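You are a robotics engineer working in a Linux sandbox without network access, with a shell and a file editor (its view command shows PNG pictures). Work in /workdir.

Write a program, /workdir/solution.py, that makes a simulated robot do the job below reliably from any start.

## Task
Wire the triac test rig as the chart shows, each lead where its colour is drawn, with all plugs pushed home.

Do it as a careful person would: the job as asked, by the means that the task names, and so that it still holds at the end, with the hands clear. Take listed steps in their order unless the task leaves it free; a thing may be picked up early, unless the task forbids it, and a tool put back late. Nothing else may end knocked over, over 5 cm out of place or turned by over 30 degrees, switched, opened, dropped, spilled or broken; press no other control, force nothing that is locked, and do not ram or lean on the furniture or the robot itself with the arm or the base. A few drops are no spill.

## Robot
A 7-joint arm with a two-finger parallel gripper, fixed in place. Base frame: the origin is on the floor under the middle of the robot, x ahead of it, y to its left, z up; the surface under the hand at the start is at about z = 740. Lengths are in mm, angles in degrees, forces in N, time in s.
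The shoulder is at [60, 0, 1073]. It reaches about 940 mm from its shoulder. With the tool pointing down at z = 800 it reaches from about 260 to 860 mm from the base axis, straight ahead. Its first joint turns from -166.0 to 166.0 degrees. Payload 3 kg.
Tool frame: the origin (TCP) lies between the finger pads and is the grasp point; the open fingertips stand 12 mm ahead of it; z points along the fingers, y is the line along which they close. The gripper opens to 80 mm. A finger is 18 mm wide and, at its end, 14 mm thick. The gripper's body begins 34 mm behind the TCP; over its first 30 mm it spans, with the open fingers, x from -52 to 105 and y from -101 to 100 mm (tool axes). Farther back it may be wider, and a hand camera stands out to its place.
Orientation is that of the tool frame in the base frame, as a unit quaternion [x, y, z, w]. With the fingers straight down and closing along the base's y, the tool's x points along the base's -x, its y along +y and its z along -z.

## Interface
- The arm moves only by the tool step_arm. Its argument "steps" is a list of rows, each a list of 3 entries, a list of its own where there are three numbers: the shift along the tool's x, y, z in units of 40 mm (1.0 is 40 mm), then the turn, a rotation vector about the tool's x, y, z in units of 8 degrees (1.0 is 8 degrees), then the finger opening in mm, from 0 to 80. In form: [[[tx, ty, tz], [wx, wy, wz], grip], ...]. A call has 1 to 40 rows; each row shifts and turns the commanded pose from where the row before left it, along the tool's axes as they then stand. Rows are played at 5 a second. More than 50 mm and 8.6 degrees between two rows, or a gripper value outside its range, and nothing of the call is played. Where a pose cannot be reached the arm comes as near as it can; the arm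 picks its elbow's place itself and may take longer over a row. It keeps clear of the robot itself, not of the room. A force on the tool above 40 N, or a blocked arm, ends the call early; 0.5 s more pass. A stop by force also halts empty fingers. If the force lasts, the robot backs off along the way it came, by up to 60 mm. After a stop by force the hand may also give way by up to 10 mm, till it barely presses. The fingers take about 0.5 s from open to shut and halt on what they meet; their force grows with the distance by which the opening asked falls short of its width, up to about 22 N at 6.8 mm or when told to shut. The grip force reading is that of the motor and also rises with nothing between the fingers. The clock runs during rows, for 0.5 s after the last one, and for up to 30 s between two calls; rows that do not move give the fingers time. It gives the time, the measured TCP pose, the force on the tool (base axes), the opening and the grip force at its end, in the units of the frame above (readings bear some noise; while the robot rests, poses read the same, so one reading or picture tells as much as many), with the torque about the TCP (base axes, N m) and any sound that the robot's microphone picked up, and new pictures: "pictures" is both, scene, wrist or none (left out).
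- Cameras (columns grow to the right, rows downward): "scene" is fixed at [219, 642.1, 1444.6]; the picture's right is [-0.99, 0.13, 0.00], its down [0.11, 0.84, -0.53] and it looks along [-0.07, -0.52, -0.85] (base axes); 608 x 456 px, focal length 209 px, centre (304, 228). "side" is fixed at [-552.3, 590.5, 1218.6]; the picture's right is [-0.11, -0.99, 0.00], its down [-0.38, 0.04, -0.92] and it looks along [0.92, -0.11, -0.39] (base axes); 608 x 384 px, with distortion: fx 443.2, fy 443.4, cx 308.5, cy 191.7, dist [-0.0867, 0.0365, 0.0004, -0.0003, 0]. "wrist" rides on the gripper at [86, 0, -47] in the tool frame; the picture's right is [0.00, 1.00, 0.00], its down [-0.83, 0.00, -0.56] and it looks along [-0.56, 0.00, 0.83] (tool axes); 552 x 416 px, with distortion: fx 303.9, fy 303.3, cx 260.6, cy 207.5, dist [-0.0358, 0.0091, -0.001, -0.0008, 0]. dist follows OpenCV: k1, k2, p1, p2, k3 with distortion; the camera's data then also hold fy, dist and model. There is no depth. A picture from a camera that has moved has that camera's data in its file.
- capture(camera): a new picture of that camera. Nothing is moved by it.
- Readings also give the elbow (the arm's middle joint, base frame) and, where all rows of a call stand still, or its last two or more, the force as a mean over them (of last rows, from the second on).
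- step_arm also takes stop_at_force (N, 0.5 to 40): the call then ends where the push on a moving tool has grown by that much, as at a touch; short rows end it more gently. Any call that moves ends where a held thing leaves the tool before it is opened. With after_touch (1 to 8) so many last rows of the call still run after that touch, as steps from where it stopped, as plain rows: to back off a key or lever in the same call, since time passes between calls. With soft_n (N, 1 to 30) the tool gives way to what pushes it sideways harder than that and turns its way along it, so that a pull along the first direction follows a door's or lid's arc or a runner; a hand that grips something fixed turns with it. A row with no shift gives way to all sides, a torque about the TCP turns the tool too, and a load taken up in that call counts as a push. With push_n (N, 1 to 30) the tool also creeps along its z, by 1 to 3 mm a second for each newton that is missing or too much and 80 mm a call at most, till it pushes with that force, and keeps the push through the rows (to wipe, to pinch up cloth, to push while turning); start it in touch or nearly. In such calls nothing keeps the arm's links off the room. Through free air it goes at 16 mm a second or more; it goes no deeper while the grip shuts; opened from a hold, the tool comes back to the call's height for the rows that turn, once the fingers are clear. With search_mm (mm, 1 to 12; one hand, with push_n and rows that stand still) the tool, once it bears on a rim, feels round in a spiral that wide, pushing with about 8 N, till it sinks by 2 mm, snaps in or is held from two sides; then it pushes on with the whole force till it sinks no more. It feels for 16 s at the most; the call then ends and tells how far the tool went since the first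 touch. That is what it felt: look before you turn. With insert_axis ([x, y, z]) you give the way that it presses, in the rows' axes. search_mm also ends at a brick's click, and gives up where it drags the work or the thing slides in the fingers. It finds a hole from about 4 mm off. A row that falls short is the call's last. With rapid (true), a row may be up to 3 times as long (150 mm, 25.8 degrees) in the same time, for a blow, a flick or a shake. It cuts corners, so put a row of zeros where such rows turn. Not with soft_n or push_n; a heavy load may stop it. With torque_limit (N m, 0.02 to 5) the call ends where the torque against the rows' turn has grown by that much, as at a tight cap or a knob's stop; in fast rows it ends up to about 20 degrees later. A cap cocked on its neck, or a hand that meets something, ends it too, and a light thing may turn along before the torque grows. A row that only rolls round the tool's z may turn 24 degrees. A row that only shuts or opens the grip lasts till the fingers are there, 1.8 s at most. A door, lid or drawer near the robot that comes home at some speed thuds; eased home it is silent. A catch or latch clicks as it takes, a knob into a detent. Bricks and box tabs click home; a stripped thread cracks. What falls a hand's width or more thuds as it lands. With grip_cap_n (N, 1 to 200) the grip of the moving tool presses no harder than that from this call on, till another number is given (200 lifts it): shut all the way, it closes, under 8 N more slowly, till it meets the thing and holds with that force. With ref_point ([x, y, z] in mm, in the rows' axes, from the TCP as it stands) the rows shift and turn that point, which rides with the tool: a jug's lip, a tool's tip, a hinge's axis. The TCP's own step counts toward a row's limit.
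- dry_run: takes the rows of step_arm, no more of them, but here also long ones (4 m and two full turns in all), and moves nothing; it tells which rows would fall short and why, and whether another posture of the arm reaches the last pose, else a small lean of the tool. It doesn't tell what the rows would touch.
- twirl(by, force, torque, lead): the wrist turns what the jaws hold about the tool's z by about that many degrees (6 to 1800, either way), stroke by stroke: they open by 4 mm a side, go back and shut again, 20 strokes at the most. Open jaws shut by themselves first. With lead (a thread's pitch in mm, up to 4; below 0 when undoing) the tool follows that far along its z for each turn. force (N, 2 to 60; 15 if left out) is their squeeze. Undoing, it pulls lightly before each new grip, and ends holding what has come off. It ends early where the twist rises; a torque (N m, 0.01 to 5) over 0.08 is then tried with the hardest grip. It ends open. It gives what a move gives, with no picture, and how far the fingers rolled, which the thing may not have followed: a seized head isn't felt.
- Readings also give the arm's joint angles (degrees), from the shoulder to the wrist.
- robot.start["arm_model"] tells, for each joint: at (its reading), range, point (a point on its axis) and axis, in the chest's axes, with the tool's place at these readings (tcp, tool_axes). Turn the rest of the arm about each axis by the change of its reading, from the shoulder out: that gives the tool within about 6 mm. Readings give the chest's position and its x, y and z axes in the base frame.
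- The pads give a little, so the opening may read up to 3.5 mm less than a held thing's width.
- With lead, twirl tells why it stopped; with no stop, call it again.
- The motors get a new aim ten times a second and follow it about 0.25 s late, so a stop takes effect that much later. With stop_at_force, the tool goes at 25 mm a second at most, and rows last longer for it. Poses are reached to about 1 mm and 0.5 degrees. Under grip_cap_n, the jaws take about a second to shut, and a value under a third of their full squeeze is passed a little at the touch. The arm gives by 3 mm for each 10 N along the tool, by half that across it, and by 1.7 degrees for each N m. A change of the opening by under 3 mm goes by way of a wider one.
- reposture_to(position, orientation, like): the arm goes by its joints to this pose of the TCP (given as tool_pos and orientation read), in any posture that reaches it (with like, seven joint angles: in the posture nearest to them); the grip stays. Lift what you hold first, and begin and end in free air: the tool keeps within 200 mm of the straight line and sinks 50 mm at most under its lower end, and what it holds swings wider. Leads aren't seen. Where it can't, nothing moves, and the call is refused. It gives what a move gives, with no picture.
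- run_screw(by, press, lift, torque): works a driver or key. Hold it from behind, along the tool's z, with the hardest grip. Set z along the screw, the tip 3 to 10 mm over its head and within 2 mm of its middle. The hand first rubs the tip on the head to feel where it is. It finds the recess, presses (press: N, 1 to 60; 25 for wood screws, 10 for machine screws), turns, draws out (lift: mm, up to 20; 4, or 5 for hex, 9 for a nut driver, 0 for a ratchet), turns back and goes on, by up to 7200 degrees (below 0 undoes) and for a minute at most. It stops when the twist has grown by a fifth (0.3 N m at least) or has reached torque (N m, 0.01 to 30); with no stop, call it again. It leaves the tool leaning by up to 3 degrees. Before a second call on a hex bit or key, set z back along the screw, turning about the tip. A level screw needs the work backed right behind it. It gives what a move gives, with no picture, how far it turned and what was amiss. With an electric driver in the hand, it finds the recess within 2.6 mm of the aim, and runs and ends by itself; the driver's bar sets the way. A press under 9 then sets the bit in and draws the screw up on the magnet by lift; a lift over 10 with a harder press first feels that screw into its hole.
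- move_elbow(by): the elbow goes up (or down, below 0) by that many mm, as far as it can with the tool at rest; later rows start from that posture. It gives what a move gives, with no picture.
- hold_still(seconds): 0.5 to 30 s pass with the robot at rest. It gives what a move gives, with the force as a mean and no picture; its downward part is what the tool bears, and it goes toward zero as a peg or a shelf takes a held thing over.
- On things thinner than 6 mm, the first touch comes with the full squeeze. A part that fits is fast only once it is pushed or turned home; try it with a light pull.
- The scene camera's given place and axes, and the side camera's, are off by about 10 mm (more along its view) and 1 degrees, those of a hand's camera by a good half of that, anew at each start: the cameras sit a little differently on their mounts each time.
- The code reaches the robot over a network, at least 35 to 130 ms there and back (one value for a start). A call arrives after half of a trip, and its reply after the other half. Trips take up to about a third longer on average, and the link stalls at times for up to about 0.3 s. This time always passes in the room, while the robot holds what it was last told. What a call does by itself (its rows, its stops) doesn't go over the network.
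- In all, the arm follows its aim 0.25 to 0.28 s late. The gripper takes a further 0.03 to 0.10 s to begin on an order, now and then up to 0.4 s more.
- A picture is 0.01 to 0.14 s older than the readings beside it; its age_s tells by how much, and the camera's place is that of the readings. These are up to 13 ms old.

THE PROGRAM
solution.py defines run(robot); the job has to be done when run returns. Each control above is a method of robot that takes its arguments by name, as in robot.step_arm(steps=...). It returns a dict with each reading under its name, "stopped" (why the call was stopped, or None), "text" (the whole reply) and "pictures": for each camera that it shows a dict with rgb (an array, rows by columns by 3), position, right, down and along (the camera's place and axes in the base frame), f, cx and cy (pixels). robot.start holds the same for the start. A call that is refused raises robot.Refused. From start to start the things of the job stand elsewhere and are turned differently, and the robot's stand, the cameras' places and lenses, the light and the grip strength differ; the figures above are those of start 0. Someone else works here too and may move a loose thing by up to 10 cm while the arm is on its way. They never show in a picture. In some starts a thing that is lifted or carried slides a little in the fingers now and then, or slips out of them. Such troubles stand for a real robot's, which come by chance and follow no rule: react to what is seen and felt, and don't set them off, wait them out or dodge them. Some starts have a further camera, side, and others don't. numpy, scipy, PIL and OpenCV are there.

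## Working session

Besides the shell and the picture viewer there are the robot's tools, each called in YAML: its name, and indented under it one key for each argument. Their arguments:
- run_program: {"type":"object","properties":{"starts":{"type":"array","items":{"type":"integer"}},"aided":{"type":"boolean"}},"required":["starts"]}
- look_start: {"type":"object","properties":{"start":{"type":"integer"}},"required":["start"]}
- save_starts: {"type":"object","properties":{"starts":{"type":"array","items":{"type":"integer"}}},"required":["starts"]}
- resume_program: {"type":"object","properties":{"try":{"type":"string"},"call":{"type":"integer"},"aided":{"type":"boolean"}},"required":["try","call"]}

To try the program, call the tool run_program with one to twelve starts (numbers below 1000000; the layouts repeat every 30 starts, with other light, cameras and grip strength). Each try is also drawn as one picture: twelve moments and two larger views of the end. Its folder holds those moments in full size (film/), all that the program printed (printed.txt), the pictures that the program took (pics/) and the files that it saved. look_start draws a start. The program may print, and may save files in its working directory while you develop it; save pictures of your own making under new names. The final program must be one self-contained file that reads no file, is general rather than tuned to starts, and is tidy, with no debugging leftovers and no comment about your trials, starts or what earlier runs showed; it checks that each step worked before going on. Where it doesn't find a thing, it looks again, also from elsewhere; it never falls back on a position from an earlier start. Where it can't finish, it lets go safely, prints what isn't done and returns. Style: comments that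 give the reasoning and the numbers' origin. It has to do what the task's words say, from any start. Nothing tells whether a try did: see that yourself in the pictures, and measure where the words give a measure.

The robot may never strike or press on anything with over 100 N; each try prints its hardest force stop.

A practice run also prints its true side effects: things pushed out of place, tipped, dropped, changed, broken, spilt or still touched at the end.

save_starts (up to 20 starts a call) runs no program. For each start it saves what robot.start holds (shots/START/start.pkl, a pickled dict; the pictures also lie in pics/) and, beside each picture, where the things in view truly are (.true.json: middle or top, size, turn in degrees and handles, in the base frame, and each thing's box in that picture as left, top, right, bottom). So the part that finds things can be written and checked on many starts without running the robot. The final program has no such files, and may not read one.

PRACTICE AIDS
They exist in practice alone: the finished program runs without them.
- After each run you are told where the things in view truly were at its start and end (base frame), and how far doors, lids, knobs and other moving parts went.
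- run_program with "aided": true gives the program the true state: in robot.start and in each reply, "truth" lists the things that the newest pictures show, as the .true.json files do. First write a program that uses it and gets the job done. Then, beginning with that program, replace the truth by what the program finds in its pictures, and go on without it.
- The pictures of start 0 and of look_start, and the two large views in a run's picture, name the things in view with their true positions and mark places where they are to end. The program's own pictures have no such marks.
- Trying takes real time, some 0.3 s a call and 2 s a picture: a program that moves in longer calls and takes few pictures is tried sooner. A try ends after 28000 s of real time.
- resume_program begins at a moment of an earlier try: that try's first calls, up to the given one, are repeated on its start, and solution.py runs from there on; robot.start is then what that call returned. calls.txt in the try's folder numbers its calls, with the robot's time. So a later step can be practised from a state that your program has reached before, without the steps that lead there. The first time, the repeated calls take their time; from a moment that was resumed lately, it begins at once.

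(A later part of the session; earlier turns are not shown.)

View /tmp/m.png

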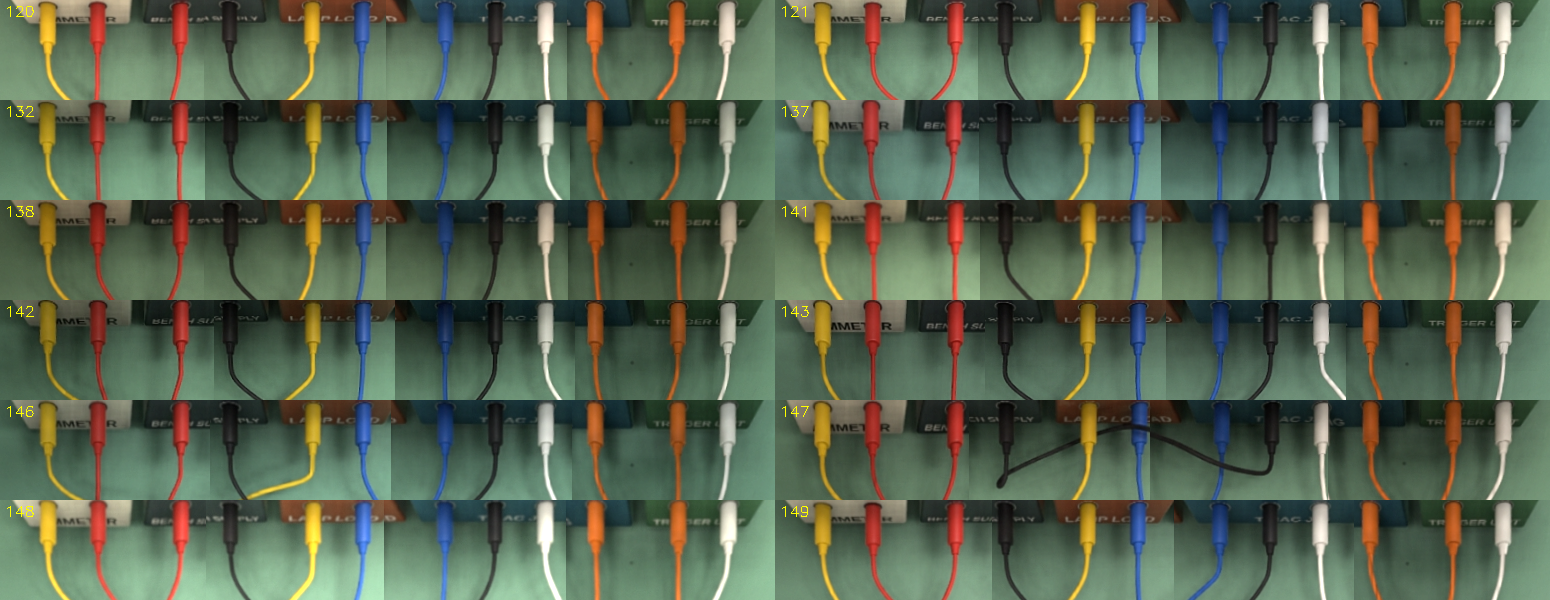

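run_program:
  starts: [122,123,124,125,126,127,128,129,130,131,133,134]

```text
start 122: the program ran to its end; ended at 704 s after 359 calls; force stops 0; side effects: none; picture: runs/021_start122/film.png
truly, at the start (base frame, mm): red lead middle [79.0, 591.0, 744.0]; red plug middle [159.0, 663.0, 747.0], turned -62.0 degrees; red plug middle [182.0, 622.0, 746.0], turned -62.0 degrees; yellow lead middle [289.0, 455.0, 743.0]; yellow plug middle [345.0, 547.0, 746.0], turned -45.0 degrees; yellow plug middle [380.0, 514.0, 746.0], turned -45.0 degrees; blue lead middle [138.0, 640.0, 743.0]; blue plug middle [159.0, 746.0, 746.0], turned -24.0 degrees; blue plug middle [203.0, 726.0, 746.0], turned -24.0 degrees; black lead middle [306.0, 355.0, 743.0]; black plug middle [361.0, 448.0, 746.0], turned -43.0 degrees; black plug middle [396.0, 415.0, 746.0], turned -43.0 degrees; white lead middle [172.0, 493.0, 743.0]; white plug middle [244.0, 574.0, 746.0], turned -54.0 degrees; white plug middle [272.0, 535.0, 746.0], turned -54.0 degrees; orange lead middle [438.0, 324.0, 743.0]
truly, at the end (base frame, mm): red lead middle [160.0, 695.0, 756.0]; red plug middle [247.0, 743.0, 774.0], turned -45.0 degrees; red plug middle [200.0, 790.0, 774.0], turned -45.0 degrees; yellow lead middle [193.0, 678.0, 764.0]; yellow plug middle [320.0, 667.0, 774.0], turned 135.0 degrees; yellow plug middle [171.0, 817.0, 774.0], turned -45.0 degrees; blue lead middle [301.0, 544.0, 756.0]; blue plug middle [350.0, 640.0, 774.0], turned -45.0 degrees; blue plug middle [397.0, 593.0, 774.0], turned -45.0 degrees; black lead middle [287.0, 580.0, 770.0]; black plug middle [425.0, 565.0, 774.0], turned -45.0 degrees; black plug middle [274.0, 714.0, 774.0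], turned 134.0 degrees; white lead middle [435.0, 415.0, 757.0]; white plug middle [453.0, 537.0, 774.0], turned -45.0 degrees; white plug middle [556.0, 433.0, 774.0], turned -45.0 degrees; orange lead middle [439.0, 410.0, 768.0]
Done: all twelve plugs were seen home in their sockets.
t 703.8

start 123: the program ran to its end; ended at 782 s after 403 calls; force stops 0; side effects: none; picture: runs/021_start123/film.png
truly, at the start (base frame, mm): red lead middle [117.0, 526.0, 744.0]; red plug middle [148.0, 633.0, 746.0], turned -29.0 degrees; red plug middle [187.0, 604.0, 746.0], turned -30.0 degrees; yellow lead middle [193.0, 390.0, 743.0]; yellow plug middle [266.0, 470.0, 746.0], turned -55.0 degrees; yellow plug middle [293.0, 430.0, 746.0], turned -55.0 degrees; blue lead middle [-106.0, 594.0, 742.0]; blue plug middle [-4.0, 631.0, 746.0], turned -83.0 degrees; blue plug middle [2.0, 584.0, 746.0], turned -83.0 degrees; black lead middle [301.0, 317.0, 743.0]; black plug middle [337.0, 417.0, 746.0], turned -30.0 degrees; black plug middle [379.0, 393.0, 746.0], turned -30.0 degrees; white lead middle [135.0, 451.0, 744.0]; white plug middle [189.0, 545.0, 746.0], turned -42.0 degrees; white plug middle [224.0, 512.0, 746.0], turned -44.0 degrees; orange lead middle [328.0, 195.0, 743.0]
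truly, at the end (base frame, mm): red lead middle [81.0, 623.0, 755.0]; red plug middle [129.0, 719.0, 774.0], turned -45.0 degrees; red plug middle [176.0, 672.0, 774.0], turned -45.0 degrees; yellow lead middle [113.0, 614.0, 763.0]; yellow plug middle [251.0, 598.0, 774.0], turned -45.0 degrees; yellow plug middle [100.0, 746.0, 774.0], turned 136.0 degrees; blue lead middle [229.0, 474.0, 759.0]; blue plug middle [279.0, 569.0, 774.0], turned -45.0 degrees; blue plug middle [326.0, 523.0, 774.0], turned -45.0 degrees; black lead middle [222.0, 506.0, 762.0]; black plug middle [354.0, 494.0, 774.0], turned 135.0 degrees; black plug middle [204.0, 644.0, 774.0], turned -45.0 degrees; white lead middle [368.0, 342.0, 755.0]; white plug middle [383.0, 466.0, 774.0], turned -45.0 degrees; white plug middle [486.0, 363.0, 774.0], turned -45.0 degrees; orange lead middle [374.0, 345.0, 755.0]
Done: all twelve plugs were seen home in their sockets.
t 782.3

start 124: the program ran to its end; ended at 675 s after 342 calls; force stops 0; side effects: none; picture: runs/021_start124/film.png
truly, at the start (base frame, mm): red lead middle [609.0, 271.0, 743.0]; red plug middle [720.0, 260.0, 746.0], turned -120.0 degrees; red plug middle [696.0, 218.0, 746.0], turned -120.0 degrees; yellow lead middle [644.0, 65.0, 743.0]; yellow plug middle [752.0, 55.0, 746.0], turned -106.0 degrees; yellow plug middle [737.0, 9.0, 746.0], turned -108.0 degrees; blue lead middle [559.0, 333.0, 743.0]; blue plug middle [665.0, 351.0, 746.0], turned -93.0 degrees; blue plug middle [662.0, 303.0, 746.0], turned -93.0 degrees; black lead middle [658.0, -96.0, 743.0]; black plug middle [756.0, -51.0, 746.0], turned -79.0 degrees; black plug middle [766.0, -98.0, 746.0], turned -79.0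 degrees; white lead middle [654.0, 98.0, 745.0]; white plug middle [743.0, 148.0, 746.0], turned -78.0 degrees; white plug middle [764.0, 116.0, 746.0], turned -71.0 degrees; orange lead middle [563.0, -138.0, 744.0]
truly, at the end (base frame, mm): red lead middle [700.0, 266.0, 756.0]; red plug middle [800.0, 317.0, 774.0], turned -90.0 degrees; red plug middle [800.0, 251.0, 774.0], turned -90.0 degrees; yellow lead middle [711.0, 251.0, 760.0]; yellow plug middle [800.0, 357.0, 774.0], turned -90.0 degrees; yellow plug middle [800.0, 145.0, 774.0], turned -90.0 degrees; blue lead middle [697.0, 74.0, 756.0]; blue plug middle [800.0, 105.0, 774.0], turned -90.0 degrees; blue plug middle [800.0, 39.0, 774.0], turned -90.0 degrees; black lead middle [711.0, 106.0, 756.0]; black plug middle [799.0, 211.0, 774.0], turned -90.0 degrees; black plug middle [800.0, -1.0, 774.0], turned -90.0 degrees; white lead middle [719.0, -117.0, 763.0]; white plug middle [800.0, -187.0, 774.0], turned -92.0 degrees; white plug middle [800.0, -41.0, 774.0], turned 90.0 degrees; orange lead middle [706.0, -123.0, 755.0]
Done: all twelve plugs were seen home in their sockets.
t 674.6

start 125: the program ran to its end; ended at 830 s after 412 calls; force stops 1, the hardest at 40 N; side effects: none; picture: runs/021_start125/film.png
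truly, at the start (base frame, mm): red lead middle [154.0, 549.0, 743.0]; red plug middle [214.0, 639.0, 746.0], turned -46.0 degrees; red plug middle [247.0, 605.0, 746.0], turned -46.0 degrees; yellow lead middle [322.0, 447.0, 744.0]; yellow plug middle [390.0, 528.0, 746.0], turned -51.0 degrees; yellow plug middle [423.0, 491.0, 746.0], turned -55.0 degrees; blue lead middle [117.0, 675.0, 743.0]; blue plug middle [191.0, 754.0, 746.0], turned -56.0 degrees; blue plug middle [217.0, 714.0, 746.0], turned -56.0 degrees; black lead middle [388.0, 392.0, 743.0]; black plug middle [460.0, 472.0, 746.0], turned -55.0 degrees; black plug middle [487.0, 433.0, 746.0], turned -55.0 degrees; white lead middle [258.0, 473.0, 744.0]; white plug middle [300.0, 578.0, 746.0], turned -32.0 degrees; white plug middle [327.0, 545.0, 746.0], turned -27.0 degrees; orange lead middle [447.0, 325.0, 743.0]
truly, at the end (base frame, mm): red lead middle [230.0, 696.0, 755.0]; red plug middle [317.0, 743.0, 774.0], turned -45.0 degrees; red plug middle [270.0, 789.0, 774.0], turned -44.0 degrees; yellow lead middle [267.0, 694.0, 761.0]; yellow plug middle [392.0, 668.0, 774.0], turned -45.0 degrees; yellow plug middle [242.0, 818.0, 774.0], turned -45.0 degrees; blue lead middle [371.0, 545.0, 756.0]; blue plug middle [421.0, 640.0, 774.0], turned -45.0 degrees; blue plug middle [467.0, 593.0, 774.0], turned -45.0 degrees; black lead middle [362.0, 574.0, 760.0]; black plug middle [346.0, 715.0, 774.0], turned -45.0 degrees; black plug middle [496.0, 565.0, 774.0], turned -45.0 degrees; white lead middle [506.0, 414.0, 759.0]; white plug middle [524.0, 537.0, 774.0], turned -45.0 degrees; white plug middle [627.0, 433.0, 774.0], turned -45.0 degrees; orange lead middle [505.0, 410.0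, 756.0]
Done: all twelve plugs were seen home in their sockets.
t 829.6

start 126: the program ran to its end; ended at 797 s after 381 calls; force stops 0; side effects: none; picture: runs/021_start126/film.png
truly, at the start (base frame, mm): red lead middle [305.0, 201.0, 741.0]; red plug middle [409.0, 232.0, 746.0], turned -86.0 degrees; red plug middle [412.0, 184.0, 746.0], turned -86.0 degrees; yellow lead middle [404.0, 131.0, 743.0]; yellow plug middle [522.0, 146.0, 746.0], turned -87.0 degrees; yellow plug middle [493.0, 91.0, 746.0], turned -94.0 degrees; blue lead middle [400.0, 382.0, 743.0]; blue plug middle [488.0, 445.0, 746.0], turned -67.0 degrees; blue plug middle [506.0, 401.0, 746.0], turned -67.0 degrees; black lead middle [428.0, 51.0, 743.0]; black plug middle [534.0, 55.0, 746.0], turned -97.0 degrees; black plug middle [528.0, 7.0, 746.0], turned -103.0 degrees; white lead middle [446.0, 227.0, 743.0]; white plug middle [539.0, 273.0, 746.0], turned -68.0 degrees; white plug middle [556.0, 228.0, 746.0], turned -68.0 degrees; orange lead middle [419.0, -137.0, 743.0]
truly, at the end (base frame, mm): red lead middle [497.0, 382.0, 756.0]; red plug middle [600.0, 417.0, 774.0], turned -91.0 degrees; red plug middle [600.0, 351.0, 774.0], turned -90.0 degrees; yellow lead middle [514.0, 348.0, 758.0]; yellow plug middle [598.0, 245.0, 774.0], turned 90.0 degrees; yellow plug middle [600.0, 457.0, 774.0], turned -90.0 degrees; blue lead middle [498.0, 176.0, 756.0]; blue plug middle [600.0, 205.0, 774.0], turned -90.0 degrees; blue plug middle [600.0, 139.0, 774.0], turned -90.0 degrees; black lead middle [511.0, 206.0, 756.0]; black plug middle [600.0, 311.0, 774.0], turned -90.0 degrees; black plug middle [599.0, 99.0, 774.0], turned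 -90.0 degrees; white lead middle [504.0, -23.0, 761.0]; white plug middle [600.0, -87.0, 774.0], turned 91.0 degrees; white plug middle [600.0, 59.0, 774.0], turned -90.0 degrees; orange lead middle [497.0, -11.0, 756.0]
Done: all twelve plugs were seen home in their sockets.
t 797.3

start 127: the program ran to its end; ended at 755 s after 393 calls; force stops 0; side effects: none; picture: runs/021_start127/film.png
truly, at the start (base frame, mm): red lead middle [274.0, 466.0, 744.0]; red plug middle [294.0, 573.0, 746.0], turned -24.0 degrees; red plug middle [338.0, 552.0, 746.0], turned -23.0 degrees; yellow lead middle [377.0, 395.0, 743.0]; yellow plug middle [443.0, 482.0, 746.0], turned -52.0 degrees; yellow plug middle [473.0, 445.0, 746.0], turned -52.0 degrees; blue lead middle [104.0, 518.0, 743.0]; blue plug middle [172.0, 602.0, 746.0], turned -52.0 degrees; blue plug middle [201.0, 565.0, 746.0], turned -52.0 degrees; black lead middle [424.0, 307.0, 743.0]; black plug middle [511.0, 372.0, 746.0], turned -66.0 degrees; black plug middle [530.0, 328.0, 746.0], turned -66.0 degrees; white lead middle [257.0, 410.0, 743.0]; white plug middle [342.0, 475.0, 746.0], turned -64.0 degrees; white plug middle [363.0, 431.0, 746.0], turned -64.0 degrees; orange lead middle [480.0, 174.0, 743.0]
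truly, at the end (base frame, mm): red lead middle [260.0, 587.0, 755.0]; red plug middle [306.0, 684.0, 774.0], turned -45.0 degrees; red plug middle [353.0, 637.0, 774.0], turned -45.0 degrees; yellow lead middle [290.0, 574.0, 760.0]; yellow plug middle [278.0, 712.0, 774.0], turned -45.0 degrees; yellow plug middle [428.0, 562.0, 774.0], turned -45.0 degrees; blue lead middle [402.0, 443.0, 757.0]; blue plug middle [456.0, 534.0, 774.0], turned -45.0 degrees; blue plug middle [503.0, 487.0, 774.0], turned -46.0 degrees; black lead middle [394.0, 471.0, 756.0]; black plug middle [381.0, 608.0, 774.0], turned -45.0 degrees; black plug middle [531.0, 459.0, 774.0], turned -45.0 degrees; white lead middle [551.0, 322.0, 762.0]; white plug middle [662.0, 327.0, 774.0], turned -45.0 degrees; white plug middle [559.0, 431.0, 774.0], turned -45.0 degrees; orange lead middle [551.0, 306.0, 755.0]
Done: all twelve plugs were seen home in their sockets.
t 754.8

start 128: the program ran to its end; ended at 680 s after 323 calls; force stops 0; side effects: none; picture: runs/021_start128/film.png
truly, at the start (base frame, mm): red lead middle [39.0, 551.0, 743.0]; red plug middle [89.0, 646.0, 746.0], turned -41.0 degrees; red plug middle [126.0, 615.0, 746.0], turned -41.0 degrees; yellow lead middle [183.0, 451.0, 743.0]; yellow plug middle [228.0, 549.0, 746.0], turned -37.0 degrees; yellow plug middle [266.0, 520.0, 746.0], turned -37.0 degrees; blue lead middle [-75.0, 629.0, 743.0]; blue plug middle [3.0, 704.0, 746.0], turned -59.0 degrees; blue plug middle [28.0, 663.0, 746.0], turned -59.0 degrees; black lead middle [250.0, 396.0, 743.0]; black plug middle [318.0, 480.0, 746.0], turned -52.0 degrees; black plug middle [347.0, 442.0, 746.0], turned -52.0 degrees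; white lead middle [98.0, 485.0, 743.0]; white plug middle [144.0, 582.0, 746.0], turned -38.0 degrees; white plug middle [182.0, 553.0, 746.0], turned -38.0 degrees; orange lead middle [323.0, 293.0, 743.0]
truly, at the end (base frame, mm): red lead middle [47.0, 656.0, 756.0]; red plug middle [94.0, 754.0, 774.0], turned -45.0 degrees; red plug middle [141.0, 708.0, 774.0], turned -45.0 degrees; yellow lead middle [83.0, 645.0, 760.0]; yellow plug middle [216.0, 633.0, 774.0], turned 135.0 degrees; yellow plug middle [66.0, 783.0, 774.0], turned -45.0 degrees; blue lead middle [188.0, 516.0, 758.0]; blue plug middle [244.0, 605.0, 774.0], turned -45.0 degrees; blue plug middle [291.0, 558.0, 774.0], turned -45.0 degrees; black lead middle [185.0, 542.0, 760.0]; black plug middle [319.0, 530.0, 774.0], turned 135.0 degrees; black plug middle [169.0, 679.0, 774.0], turned -45.0 degrees; white lead middle [332.0, 378.0, 756.0]; white plug middle [347.0, 501.0, 774.0], turned -45.0 degrees; white plug middle [450.0, 398.0, 774.0], turned -45.0 degrees; orange lead middle [339.0, 380.0, 754.0]
Done: all twelve plugs were seen home in their sockets.
t 679.4

start 129: the program ran to its end; ended at 831 s after 398 calls; force stops 1, the hardest at 40 N; side effects: none; picture: runs/021_start129/film.png
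truly, at the start (base frame, mm): red lead middle [160.0, 594.0, 743.0]; red plug middle [220.0, 683.0, 746.0], turned -47.0 degrees; red plug middle [253.0, 648.0, 746.0], turned -47.0 degrees; yellow lead middle [293.0, 406.0, 743.0]; yellow plug middle [340.0, 504.0, 746.0], turned -38.0 degrees; yellow plug middle [377.0, 474.0, 746.0], turned -38.0 degrees; blue lead middle [112.0, 668.0, 743.0]; black lead middle [406.0, 337.0, 743.0]; black plug middle [428.0, 442.0, 746.0], turned -25.0 degrees; black plug middle [472.0, 422.0, 746.0], turned -25.0 degrees; white lead middle [231.0, 533.0, 743.0]; white plug middle [294.0, 621.0, 746.0], turned -49.0 degrees; white plug middle [326.0, 585.0, 746.0], turned -49.0 degrees; orange lead middle [545.0, 293.0, 743.0]; orange plug middle [626.0, 364.0, 746.0], turned -62.0 degrees; orange plug middle [649.0, 322.0, 746.0], turned -62.0 degrees
truly, at the end (base frame, mm): red lead middle [196.0, 660.0, 755.0]; red plug middle [282.0, 708.0, 774.0], turned -45.0 degrees; red plug middle [235.0, 754.0, 774.0], turned -45.0 degrees; yellow lead middle [222.0, 646.0, 763.0]; yellow plug middle [207.0, 783.0, 774.0], turned -45.0 degrees; yellow plug middle [356.0, 632.0, 774.0], turned -46.0 degrees; blue lead middle [332.0, 514.0, 755.0]; blue plug middle [385.0, 605.0, 774.0], turned -45.0 degrees; blue plug middle [432.0, 558.0, 774.0], turned -45.0 degrees; black lead middle [323.0, 540.0, 764.0]; black plug middle [310.0, 680.0, 774.0], turned -45.0 degrees; black plug middle [460.0, 530.0, 774.0], turned -45.0 degrees; white lead middle [471.0, 381.0, 755.0]; white plug middle [489.0, 501.0, 774.0], turned -45.0 degrees; white plug middle [592.0, 398.0, 774.0], turned -45.0 degrees; orange lead middle [478.0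, 369.0, 758.0]
Done: all twelve plugs were seen home in their sockets.
t 831.1

start 130: the program ran to its end; ended at 682 s after 333 calls; force stops 0; side effects: none; picture: runs/021_start130/film.png
truly, at the start (base frame, mm): red lead middle [111.0, 615.0, 743.0]; red plug middle [187.0, 694.0, 746.0], turned -60.0 degrees; red plug middle [211.0, 652.0, 746.0], turned -60.0 degrees; yellow lead middle [224.0, 444.0, 744.0]; yellow plug middle [305.0, 515.0, 746.0], turned -62.0 degrees; yellow plug middle [328.0, 473.0, 746.0], turned -62.0 degrees; blue lead middle [5.0, 608.0, 743.0]; blue plug middle [75.0, 690.0, 746.0], turned -53.0 degrees; blue plug middle [103.0, 652.0, 746.0], turned -53.0 degrees; black lead middle [307.0, 468.0, 743.0]; black plug middle [375.0, 552.0, 746.0], turned -52.0 degrees; black plug middle [405.0, 514.0, 746.0], turned -52.0 degrees; white lead middle [170.0, 523.0, 743.0]; white plug middle [250.0, 596.0, 746.0], turned -60.0 degrees; white plug middle [273.0, 554.0, 746.0], turned -60.0 degrees; orange lead middle [364.0, 345.0, 743.0]
truly, at the end (base frame, mm): red lead middle [164.0, 684.0, 756.0]; red plug middle [200.0, 789.0, 774.0], turned -45.0 degrees; red plug middle [247.0, 743.0, 774.0], turned -45.0 degrees; yellow lead middle [183.0, 681.0, 760.0]; yellow plug middle [172.0, 818.0, 774.0], turned -45.0 degrees; yellow plug middle [322.0, 668.0, 774.0], turned -45.0 degrees; blue lead middle [298.0, 547.0, 756.0]; blue plug middle [350.0, 640.0, 774.0], turned -45.0 degrees; blue plug middle [397.0, 593.0, 774.0], turned -45.0 degrees; black lead middle [303.0, 593.0, 760.0]; black plug middle [425.0, 565.0, 774.0], turned -45.0 degrees; black plug middle [275.0, 715.0, 774.0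], turned -45.0 degrees; white lead middle [434.0, 416.0, 758.0]; white plug middle [453.0, 537.0, 774.0], turned -45.0 degrees; white plug middle [556.0, 433.0, 774.0], turned -45.0 degrees; orange lead middle [432.0, 413.0, 756.0]
Done: all twelve plugs were seen home in their sockets.
t 681.5

start 131: the program ran to its end; ended at 679 s after 330 calls; force stops 0; side effects: none; picture: runs/021_start131/film.png
truly, at the start (base frame, mm): red lead middle [13.0, 494.0, 743.0]; red plug middle [109.0, 543.0, 746.0], turned -76.0 degrees; red plug middle [121.0, 497.0, 746.0], turned -75.0 degrees; yellow lead middle [242.0, 373.0, 743.0]; yellow plug middle [311.0, 456.0, 746.0], turned -53.0 degrees; yellow plug middle [341.0, 418.0, 746.0], turned -53.0 degrees; blue lead middle [-15.0, 499.0, 745.0]; blue plug middle [22.0, 604.0, 746.0], turned -28.0 degrees; blue plug middle [59.0, 572.0, 746.0], turned -27.0 degrees; black lead middle [282.0, 284.0, 743.0]; black plug middle [346.0, 372.0, 746.0], turned -49.0 degrees; black plug middle [377.0, 335.0, 746.0], turned -49.0 degrees; white lead middle [139.0, 392.0, 743.0]; white plug middle [183.0, 490.0, 746.0], turned -37.0 degrees; white plug middle [222.0, 461.0, 746.0], turned -37.0 degrees; orange lead middle [346.0, 206.0, 743.0]
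truly, at the end (base frame, mm): red lead middle [118.0, 586.0, 755.0]; red plug middle [165.0, 684.0, 774.0], turned -45.0 degrees; red plug middle [211.0, 637.0, 774.0], turned -45.0 degrees; yellow lead middle [148.0, 575.0, 759.0]; yellow plug middle [136.0, 712.0, 774.0], turned -45.0 degrees; yellow plug middle [286.0, 562.0, 774.0], turned -45.0 degrees; blue lead middle [261.0, 442.0, 757.0]; blue plug middle [315.0, 534.0, 774.0], turned -45.0 degrees; blue plug middle [361.0, 487.0, 774.0], turned -45.0 degrees; black lead middle [249.0, 476.0, 757.0]; black plug middle [240.0, 609.0, 774.0], turned -45.0 degrees; black plug middle [390.0, 459.0, 774.0], turned -45.0 degrees; white lead middle [400.0, 309.0, 757.0]; white plug middle [418.0, 431.0, 774.0], turned -45.0 degrees; white plug middle [521.0, 327.0, 774.0], turned -45.0 degrees; orange lead middle [404.0, 304.0, 767.0]
Done: all twelve plugs were seen home in their sockets.
t 679.0

start 133: the program ran to its end; ended at 714 s after 356 calls; force stops 0; side effects: none; picture: runs/021_start133/film.png
truly, at the start (base frame, mm): red lead middle [53.0, 610.0, 743.0]; red plug middle [121.0, 694.0, 746.0], turned -52.0 degrees; red plug middle [151.0, 656.0, 746.0], turned -52.0 degrees; yellow lead middle [179.0, 451.0, 743.0]; yellow plug middle [249.0, 533.0, 746.0], turned -53.0 degrees; yellow plug middle [278.0, 495.0, 746.0], turned -53.0 degrees; blue lead middle [-82.0, 679.0, 743.0]; blue plug middle [10.0, 735.0, 746.0], turned -72.0 degrees; blue plug middle [25.0, 690.0, 746.0], turned -72.0 degrees; black lead middle [310.0, 409.0, 743.0]; black plug middle [370.0, 499.0, 746.0], turned -46.0 degrees; black plug middle [403.0, 465.0, 746.0], turned -46.0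 degrees; white lead middle [168.0, 551.0, 743.0]; white plug middle [219.0, 646.0, 746.0], turned -41.0 degrees; white plug middle [255.0, 615.0, 746.0], turned -41.0 degrees; orange lead middle [347.0, 294.0, 743.0]
truly, at the end (base frame, mm): red lead middle [83.0, 691.0, 756.0]; red plug middle [129.0, 790.0, 774.0], turned -45.0 degrees; red plug middle [176.0, 743.0, 774.0], turned -45.0 degrees; yellow lead middle [117.0, 681.0, 767.0]; yellow plug middle [251.0, 668.0, 774.0], turned 135.0 degrees; yellow plug middle [101.0, 818.0, 774.0], turned -45.0 degrees; blue lead middle [225.0, 549.0, 757.0]; blue plug middle [279.0, 640.0, 774.0], turned -45.0 degrees; blue plug middle [326.0, 593.0, 774.0], turned -45.0 degrees; black lead middle [216.0, 582.0, 760.0]; black plug middle [354.0, 565.0, 774.0], turned -45.0 degrees; black plug middle [204.0, 715.0, 774.0], turned 135.0 degrees; white lead middle [374.0, 426.0, 760.0]; white plug middle [486.0, 434.0, 774.0], turned -45.0 degrees; white plug middle [383.0, 537.0, 774.0], turned -45.0 degrees; orange lead middle [370.0, 417.0, 754.0]
Done: all twelve plugs were seen home in their sockets.
t 713.9

start 134: the program ran to its end; ended at 749 s after 382 calls; force stops 2, the hardest at 40 N; side effects: none; picture: runs/021_start134/film.png
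truly, at the start (base frame, mm): red lead middle [89.0, 550.0, 743.0]; red plug middle [131.0, 647.0, 746.0], turned -33.0 degrees; red plug middle [169.0, 625.0, 746.0], turned -36.0 degrees; yellow lead middle [269.0, 440.0, 743.0]; yellow plug middle [319.0, 537.0, 746.0], turned -39.0 degrees; yellow plug middle [355.0, 505.0, 746.0], turned -44.0 degrees; blue lead middle [55.0, 569.0, 745.0]; blue plug middle [32.0, 678.0, 746.0], turned -3.0 degrees; blue plug middle [80.0, 671.0, 746.0], turned 2.0 degrees; black lead middle [292.0, 364.0, 743.0]; black plug middle [356.0, 444.0, 746.0], turned -50.0 degrees; black plug middle [392.0, 414.0, 746.0], turned -57.0 degrees; white lead middle [138.0, 432.0, 743.0]; white plug middle [179.0, 532.0, 746.0], turned -36.0 degrees; white plug middle [218.0, 504.0, 746.0], turned -36.0 degrees; orange lead middle [354.0, 277.0, 743.0]
truly, at the end (base frame, mm): red lead middle [126.0, 659.0, 755.0]; red plug middle [211.0, 708.0, 774.0], turned -45.0 degrees; red plug middle [164.0, 753.0, 774.0], turned -45.0 degrees; yellow lead middle [150.0, 645.0, 757.0]; yellow plug middle [136.0, 783.0, 774.0], turned -45.0 degrees; yellow plug middle [286.0, 633.0, 774.0], turned -45.0 degrees; blue lead middle [263.0, 518.0, 766.0]; blue plug middle [361.0, 558.0, 774.0], turned -45.0 degrees; blue plug middle [315.0, 605.0, 774.0], turned 134.0 degrees; black lead middle [266.0, 555.0, 768.0]; black plug middle [390.0, 530.0, 774.0], turned -45.0 degrees; black plug middle [240.0, 680.0, 774.0], turned -45.0 degrees; white lead middle [409.0, 391.0, 761.0]; white plug middle [521.0, 398.0, 774.0], turned -45.0 degrees; white plug middle [418.0, 501.0, 774.0], turned -45.0 degrees; orange lead middle [409.0, 377.0, 754.0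]
Done: all twelve plugs were seen home in their sockets.
t 748.5
```

```bash
cd /workdir; ls; ls runs | tail -30; wc -l src/*.py; cat dev/sm.sh; cat dev/hooks.py
```

```text
dev
pics
runs
shots
solution.py
src
start0
v
019_start113
019_start115
019_start116
019_start117
019_start118
019_start119
020_start120
020_start121
020_start132
020_start137
020_start138
020_start141
020_start142
020_start143
020_start146
020_start147
020_start148
020_start149
021_start122
021_start123
021_start124
021_start125
021_start126
021_start127
021_start128
021_start129
021_start130
021_start131
021_start133
021_start134
  141 src/a_geom.py
  100 src/b_rig.py
  377 src/c_see.py
  283 src/d_plan.py
  110 src/e_arm.py
  555 src/f_job.py
 1566 total
#!/bin/bash
# short summary of the troubles in runs
for d in "$@"; do echo "== $d $(grep -c '^survey' $d/note.txt) surveys, $(grep -c RIM $d/note.txt) rim, $(grep -c posture $d/note.txt) posture; $(tail -2 $d/printed.txt | tr '\n' ' ' | cut -c1-150)"; grep -v "push_n" $d/note.txt | grep -n 'MOVE\|FAILED\|pushed.*False\|REFIT\|DRAW\|grasp None\|gone\|badfit\|push home\|SECOND\|STILL\|put down\|  t=' | sed 's/ q\[[^]]*\]//; s/  */ /g' | cut -c1-${W:-110}; done


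import pickle, time
np.set_printoptions(suppress=True, linewidth=200, precision=1)
_n = [0]
def note(*a):
    print(*[round(float(x), 2) if isinstance(x, (float, np.floating)) else x for x in a], file=open('note.txt', 'a'))
_KEYS = ('time','tool_pos','orientation','ft_force','mean force','ft_torque','opening','grip_force','joint angles','elbow','chest position','chest axes')
def note_reply(arm, options):
    r = arm.reply
    extra = [l for l in r['text'].split('\n') if l.split(':')[0] not in _KEYS and not l.startswith(('joints allow', 'stops so far', 'stopped'))]
    line = f"      t={r['time']} {arm.pos} F{arm.force} op {r['opening']} q{np.round(r['joint angles']).astype(int).tolist()} {list(options)} {r['stopped']} {extra}"
    print(line, file=open('moves.txt', 'a'))
    if (r['stopped'] and ('as much as was asked' not in r['stopped'] or options.get('stop_at_force') == SNAG) and 'search_mm' not in options) or any('snap' not in e for e in extra): note(line[:250])
def _name(tag):
    _n[0] += 1
    note('    [pic %02d %s]' % (_n[0], tag))
    return 'd%02d_%s' % (_n[0], tag)
def _outline(im, s, p, col):
    m = p.miss(s.view.pos, s.rays, *p.body, p.ends[0])
    cs, _ = cv2.findContours((m < 0).astype(np.uint8), cv2.RETR_LIST, cv2.CHAIN_APPROX_NONE); cv2.drawContours(im, cs, -1, col, 1)
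def _bgr(s): return np.clip(s.view.rgb[..., ::-1] * 1.3, 0, 255).astype(np.uint8).copy()
def _dump(name, sights, **kw):
    pickle.dump(dict(sights=[(s.view.__dict__, s.args) for s in sights], **kw), open(name + '.pkl', 'wb'))
def note_survey(job, plugs):
    note('survey t=%.0f' % job.arm.reply['time'], ' '.join('%s(%.0f,%.0f,%.0f)' % (p.colour[:3], *p.centre[:2], p.heading) for p in sorted(plugs, key=lambda p: p.centre[0])), 'taken', len(job.taken))
    xs, ys = np.arange(-370., 420), np.arange(30., -330, -1)
    g = grid(Z * 5, X, Y, xs, ys); im = np.zeros(g.shape, np.uint8); best = np.full(g.shape[:2], 1e9)
    for s in job.bench.sights:
        d = np.where(s.view.shows(g), np.abs(g[..., 0] - s.view.pos[0]), 1e9)
        im[d < best] = s.view.sample(g, _bgr(s))[d < best]; best = np.minimum(best, d)
    for p in plugs:
        a, b = [(int(q[0] - xs[0]), int(ys[0] - q[1])) for q in (p.point(-15), p.point(32))]
        cv2.line(im, a, b, (255, 0, 255), 1); cv2.circle(im, b, 2, (255, 0, 255), -1)
    name = _name('survey'); cv2.imwrite(name + '.jpg', im); _dump(name, job.bench.sights, taken=job.taken)
def note_sights(tag, sights, plug):
    ims = [_bgr(s) for s in sights]
    for im, s in zip(ims, sights): _outline(im, s, plug, (255, 0, 255))
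    name = _name(tag); cv2.imwrite(name + '.jpg', np.hstack(ims)); _dump(name, sights, plug=plug.__dict__)
def note_grasp(clutter, plug, g, *more):
    note('  grasp', g and ('along %.0f skew %.0f tilt %.0f open %.0f w %.0f lift %.1f cost %.1f' % ((g.point - plug.centre) @ plug.axis, wrap(g.heading - plug.heading), g.tilt, g.opening, g.width, g.lift, g.cost)), *more)
    ims = []
    for s, f in zip(clutter.sights, clutter.shown):
        im = _bgr(s); _outline(im, s, plug, (255, 0, 255))
        cs, _ = cv2.findContours(f.astype(np.uint8), cv2.RETR_LIST, cv2.CHAIN_APPROX_NONE); cv2.drawContours(im, cs, -1, (0, 255, 0), 1)
        if g:
            for side in (-1, 1):
                c = np.array([(x, side * (g.opening / 2 + y), 12) for x, y in ((-9, 0), (9, 0), (9, 14), (-9, 14))])
                cv2.polylines(im, [np.int32(s.view.project(g.tcp() + c @ g.axes.T))], True, (0, 255, 255), 1)
        c = np.clip(s.view.project(plug.centre), 0, 999)
        ims.append(cv2.getRectSubPix(im, (280, 300), (float(c[0]), float(c[1] - 20)))[::-1, ::-1])
    name = _name('grasp'); cv2.imwrite(name + '.jpg', np.hstack(ims)); _dump(name, clutter.sights, plug=plug.__dict__)
def note_hand(job, tag):
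    s = job.arm.sight(); name = _name(tag)
    cv2.imwrite(name + '.jpg', np.clip(s.view.rgb[::-1, ::-1, ::-1] * 1.8, 0, 255).astype(np.uint8)); _dump(name, [s])
_init = Sight.__init__
def _keep(self, view, *a):
    self.args = a; _init(self, view, *a)
Sight.__init__ = _keep
```

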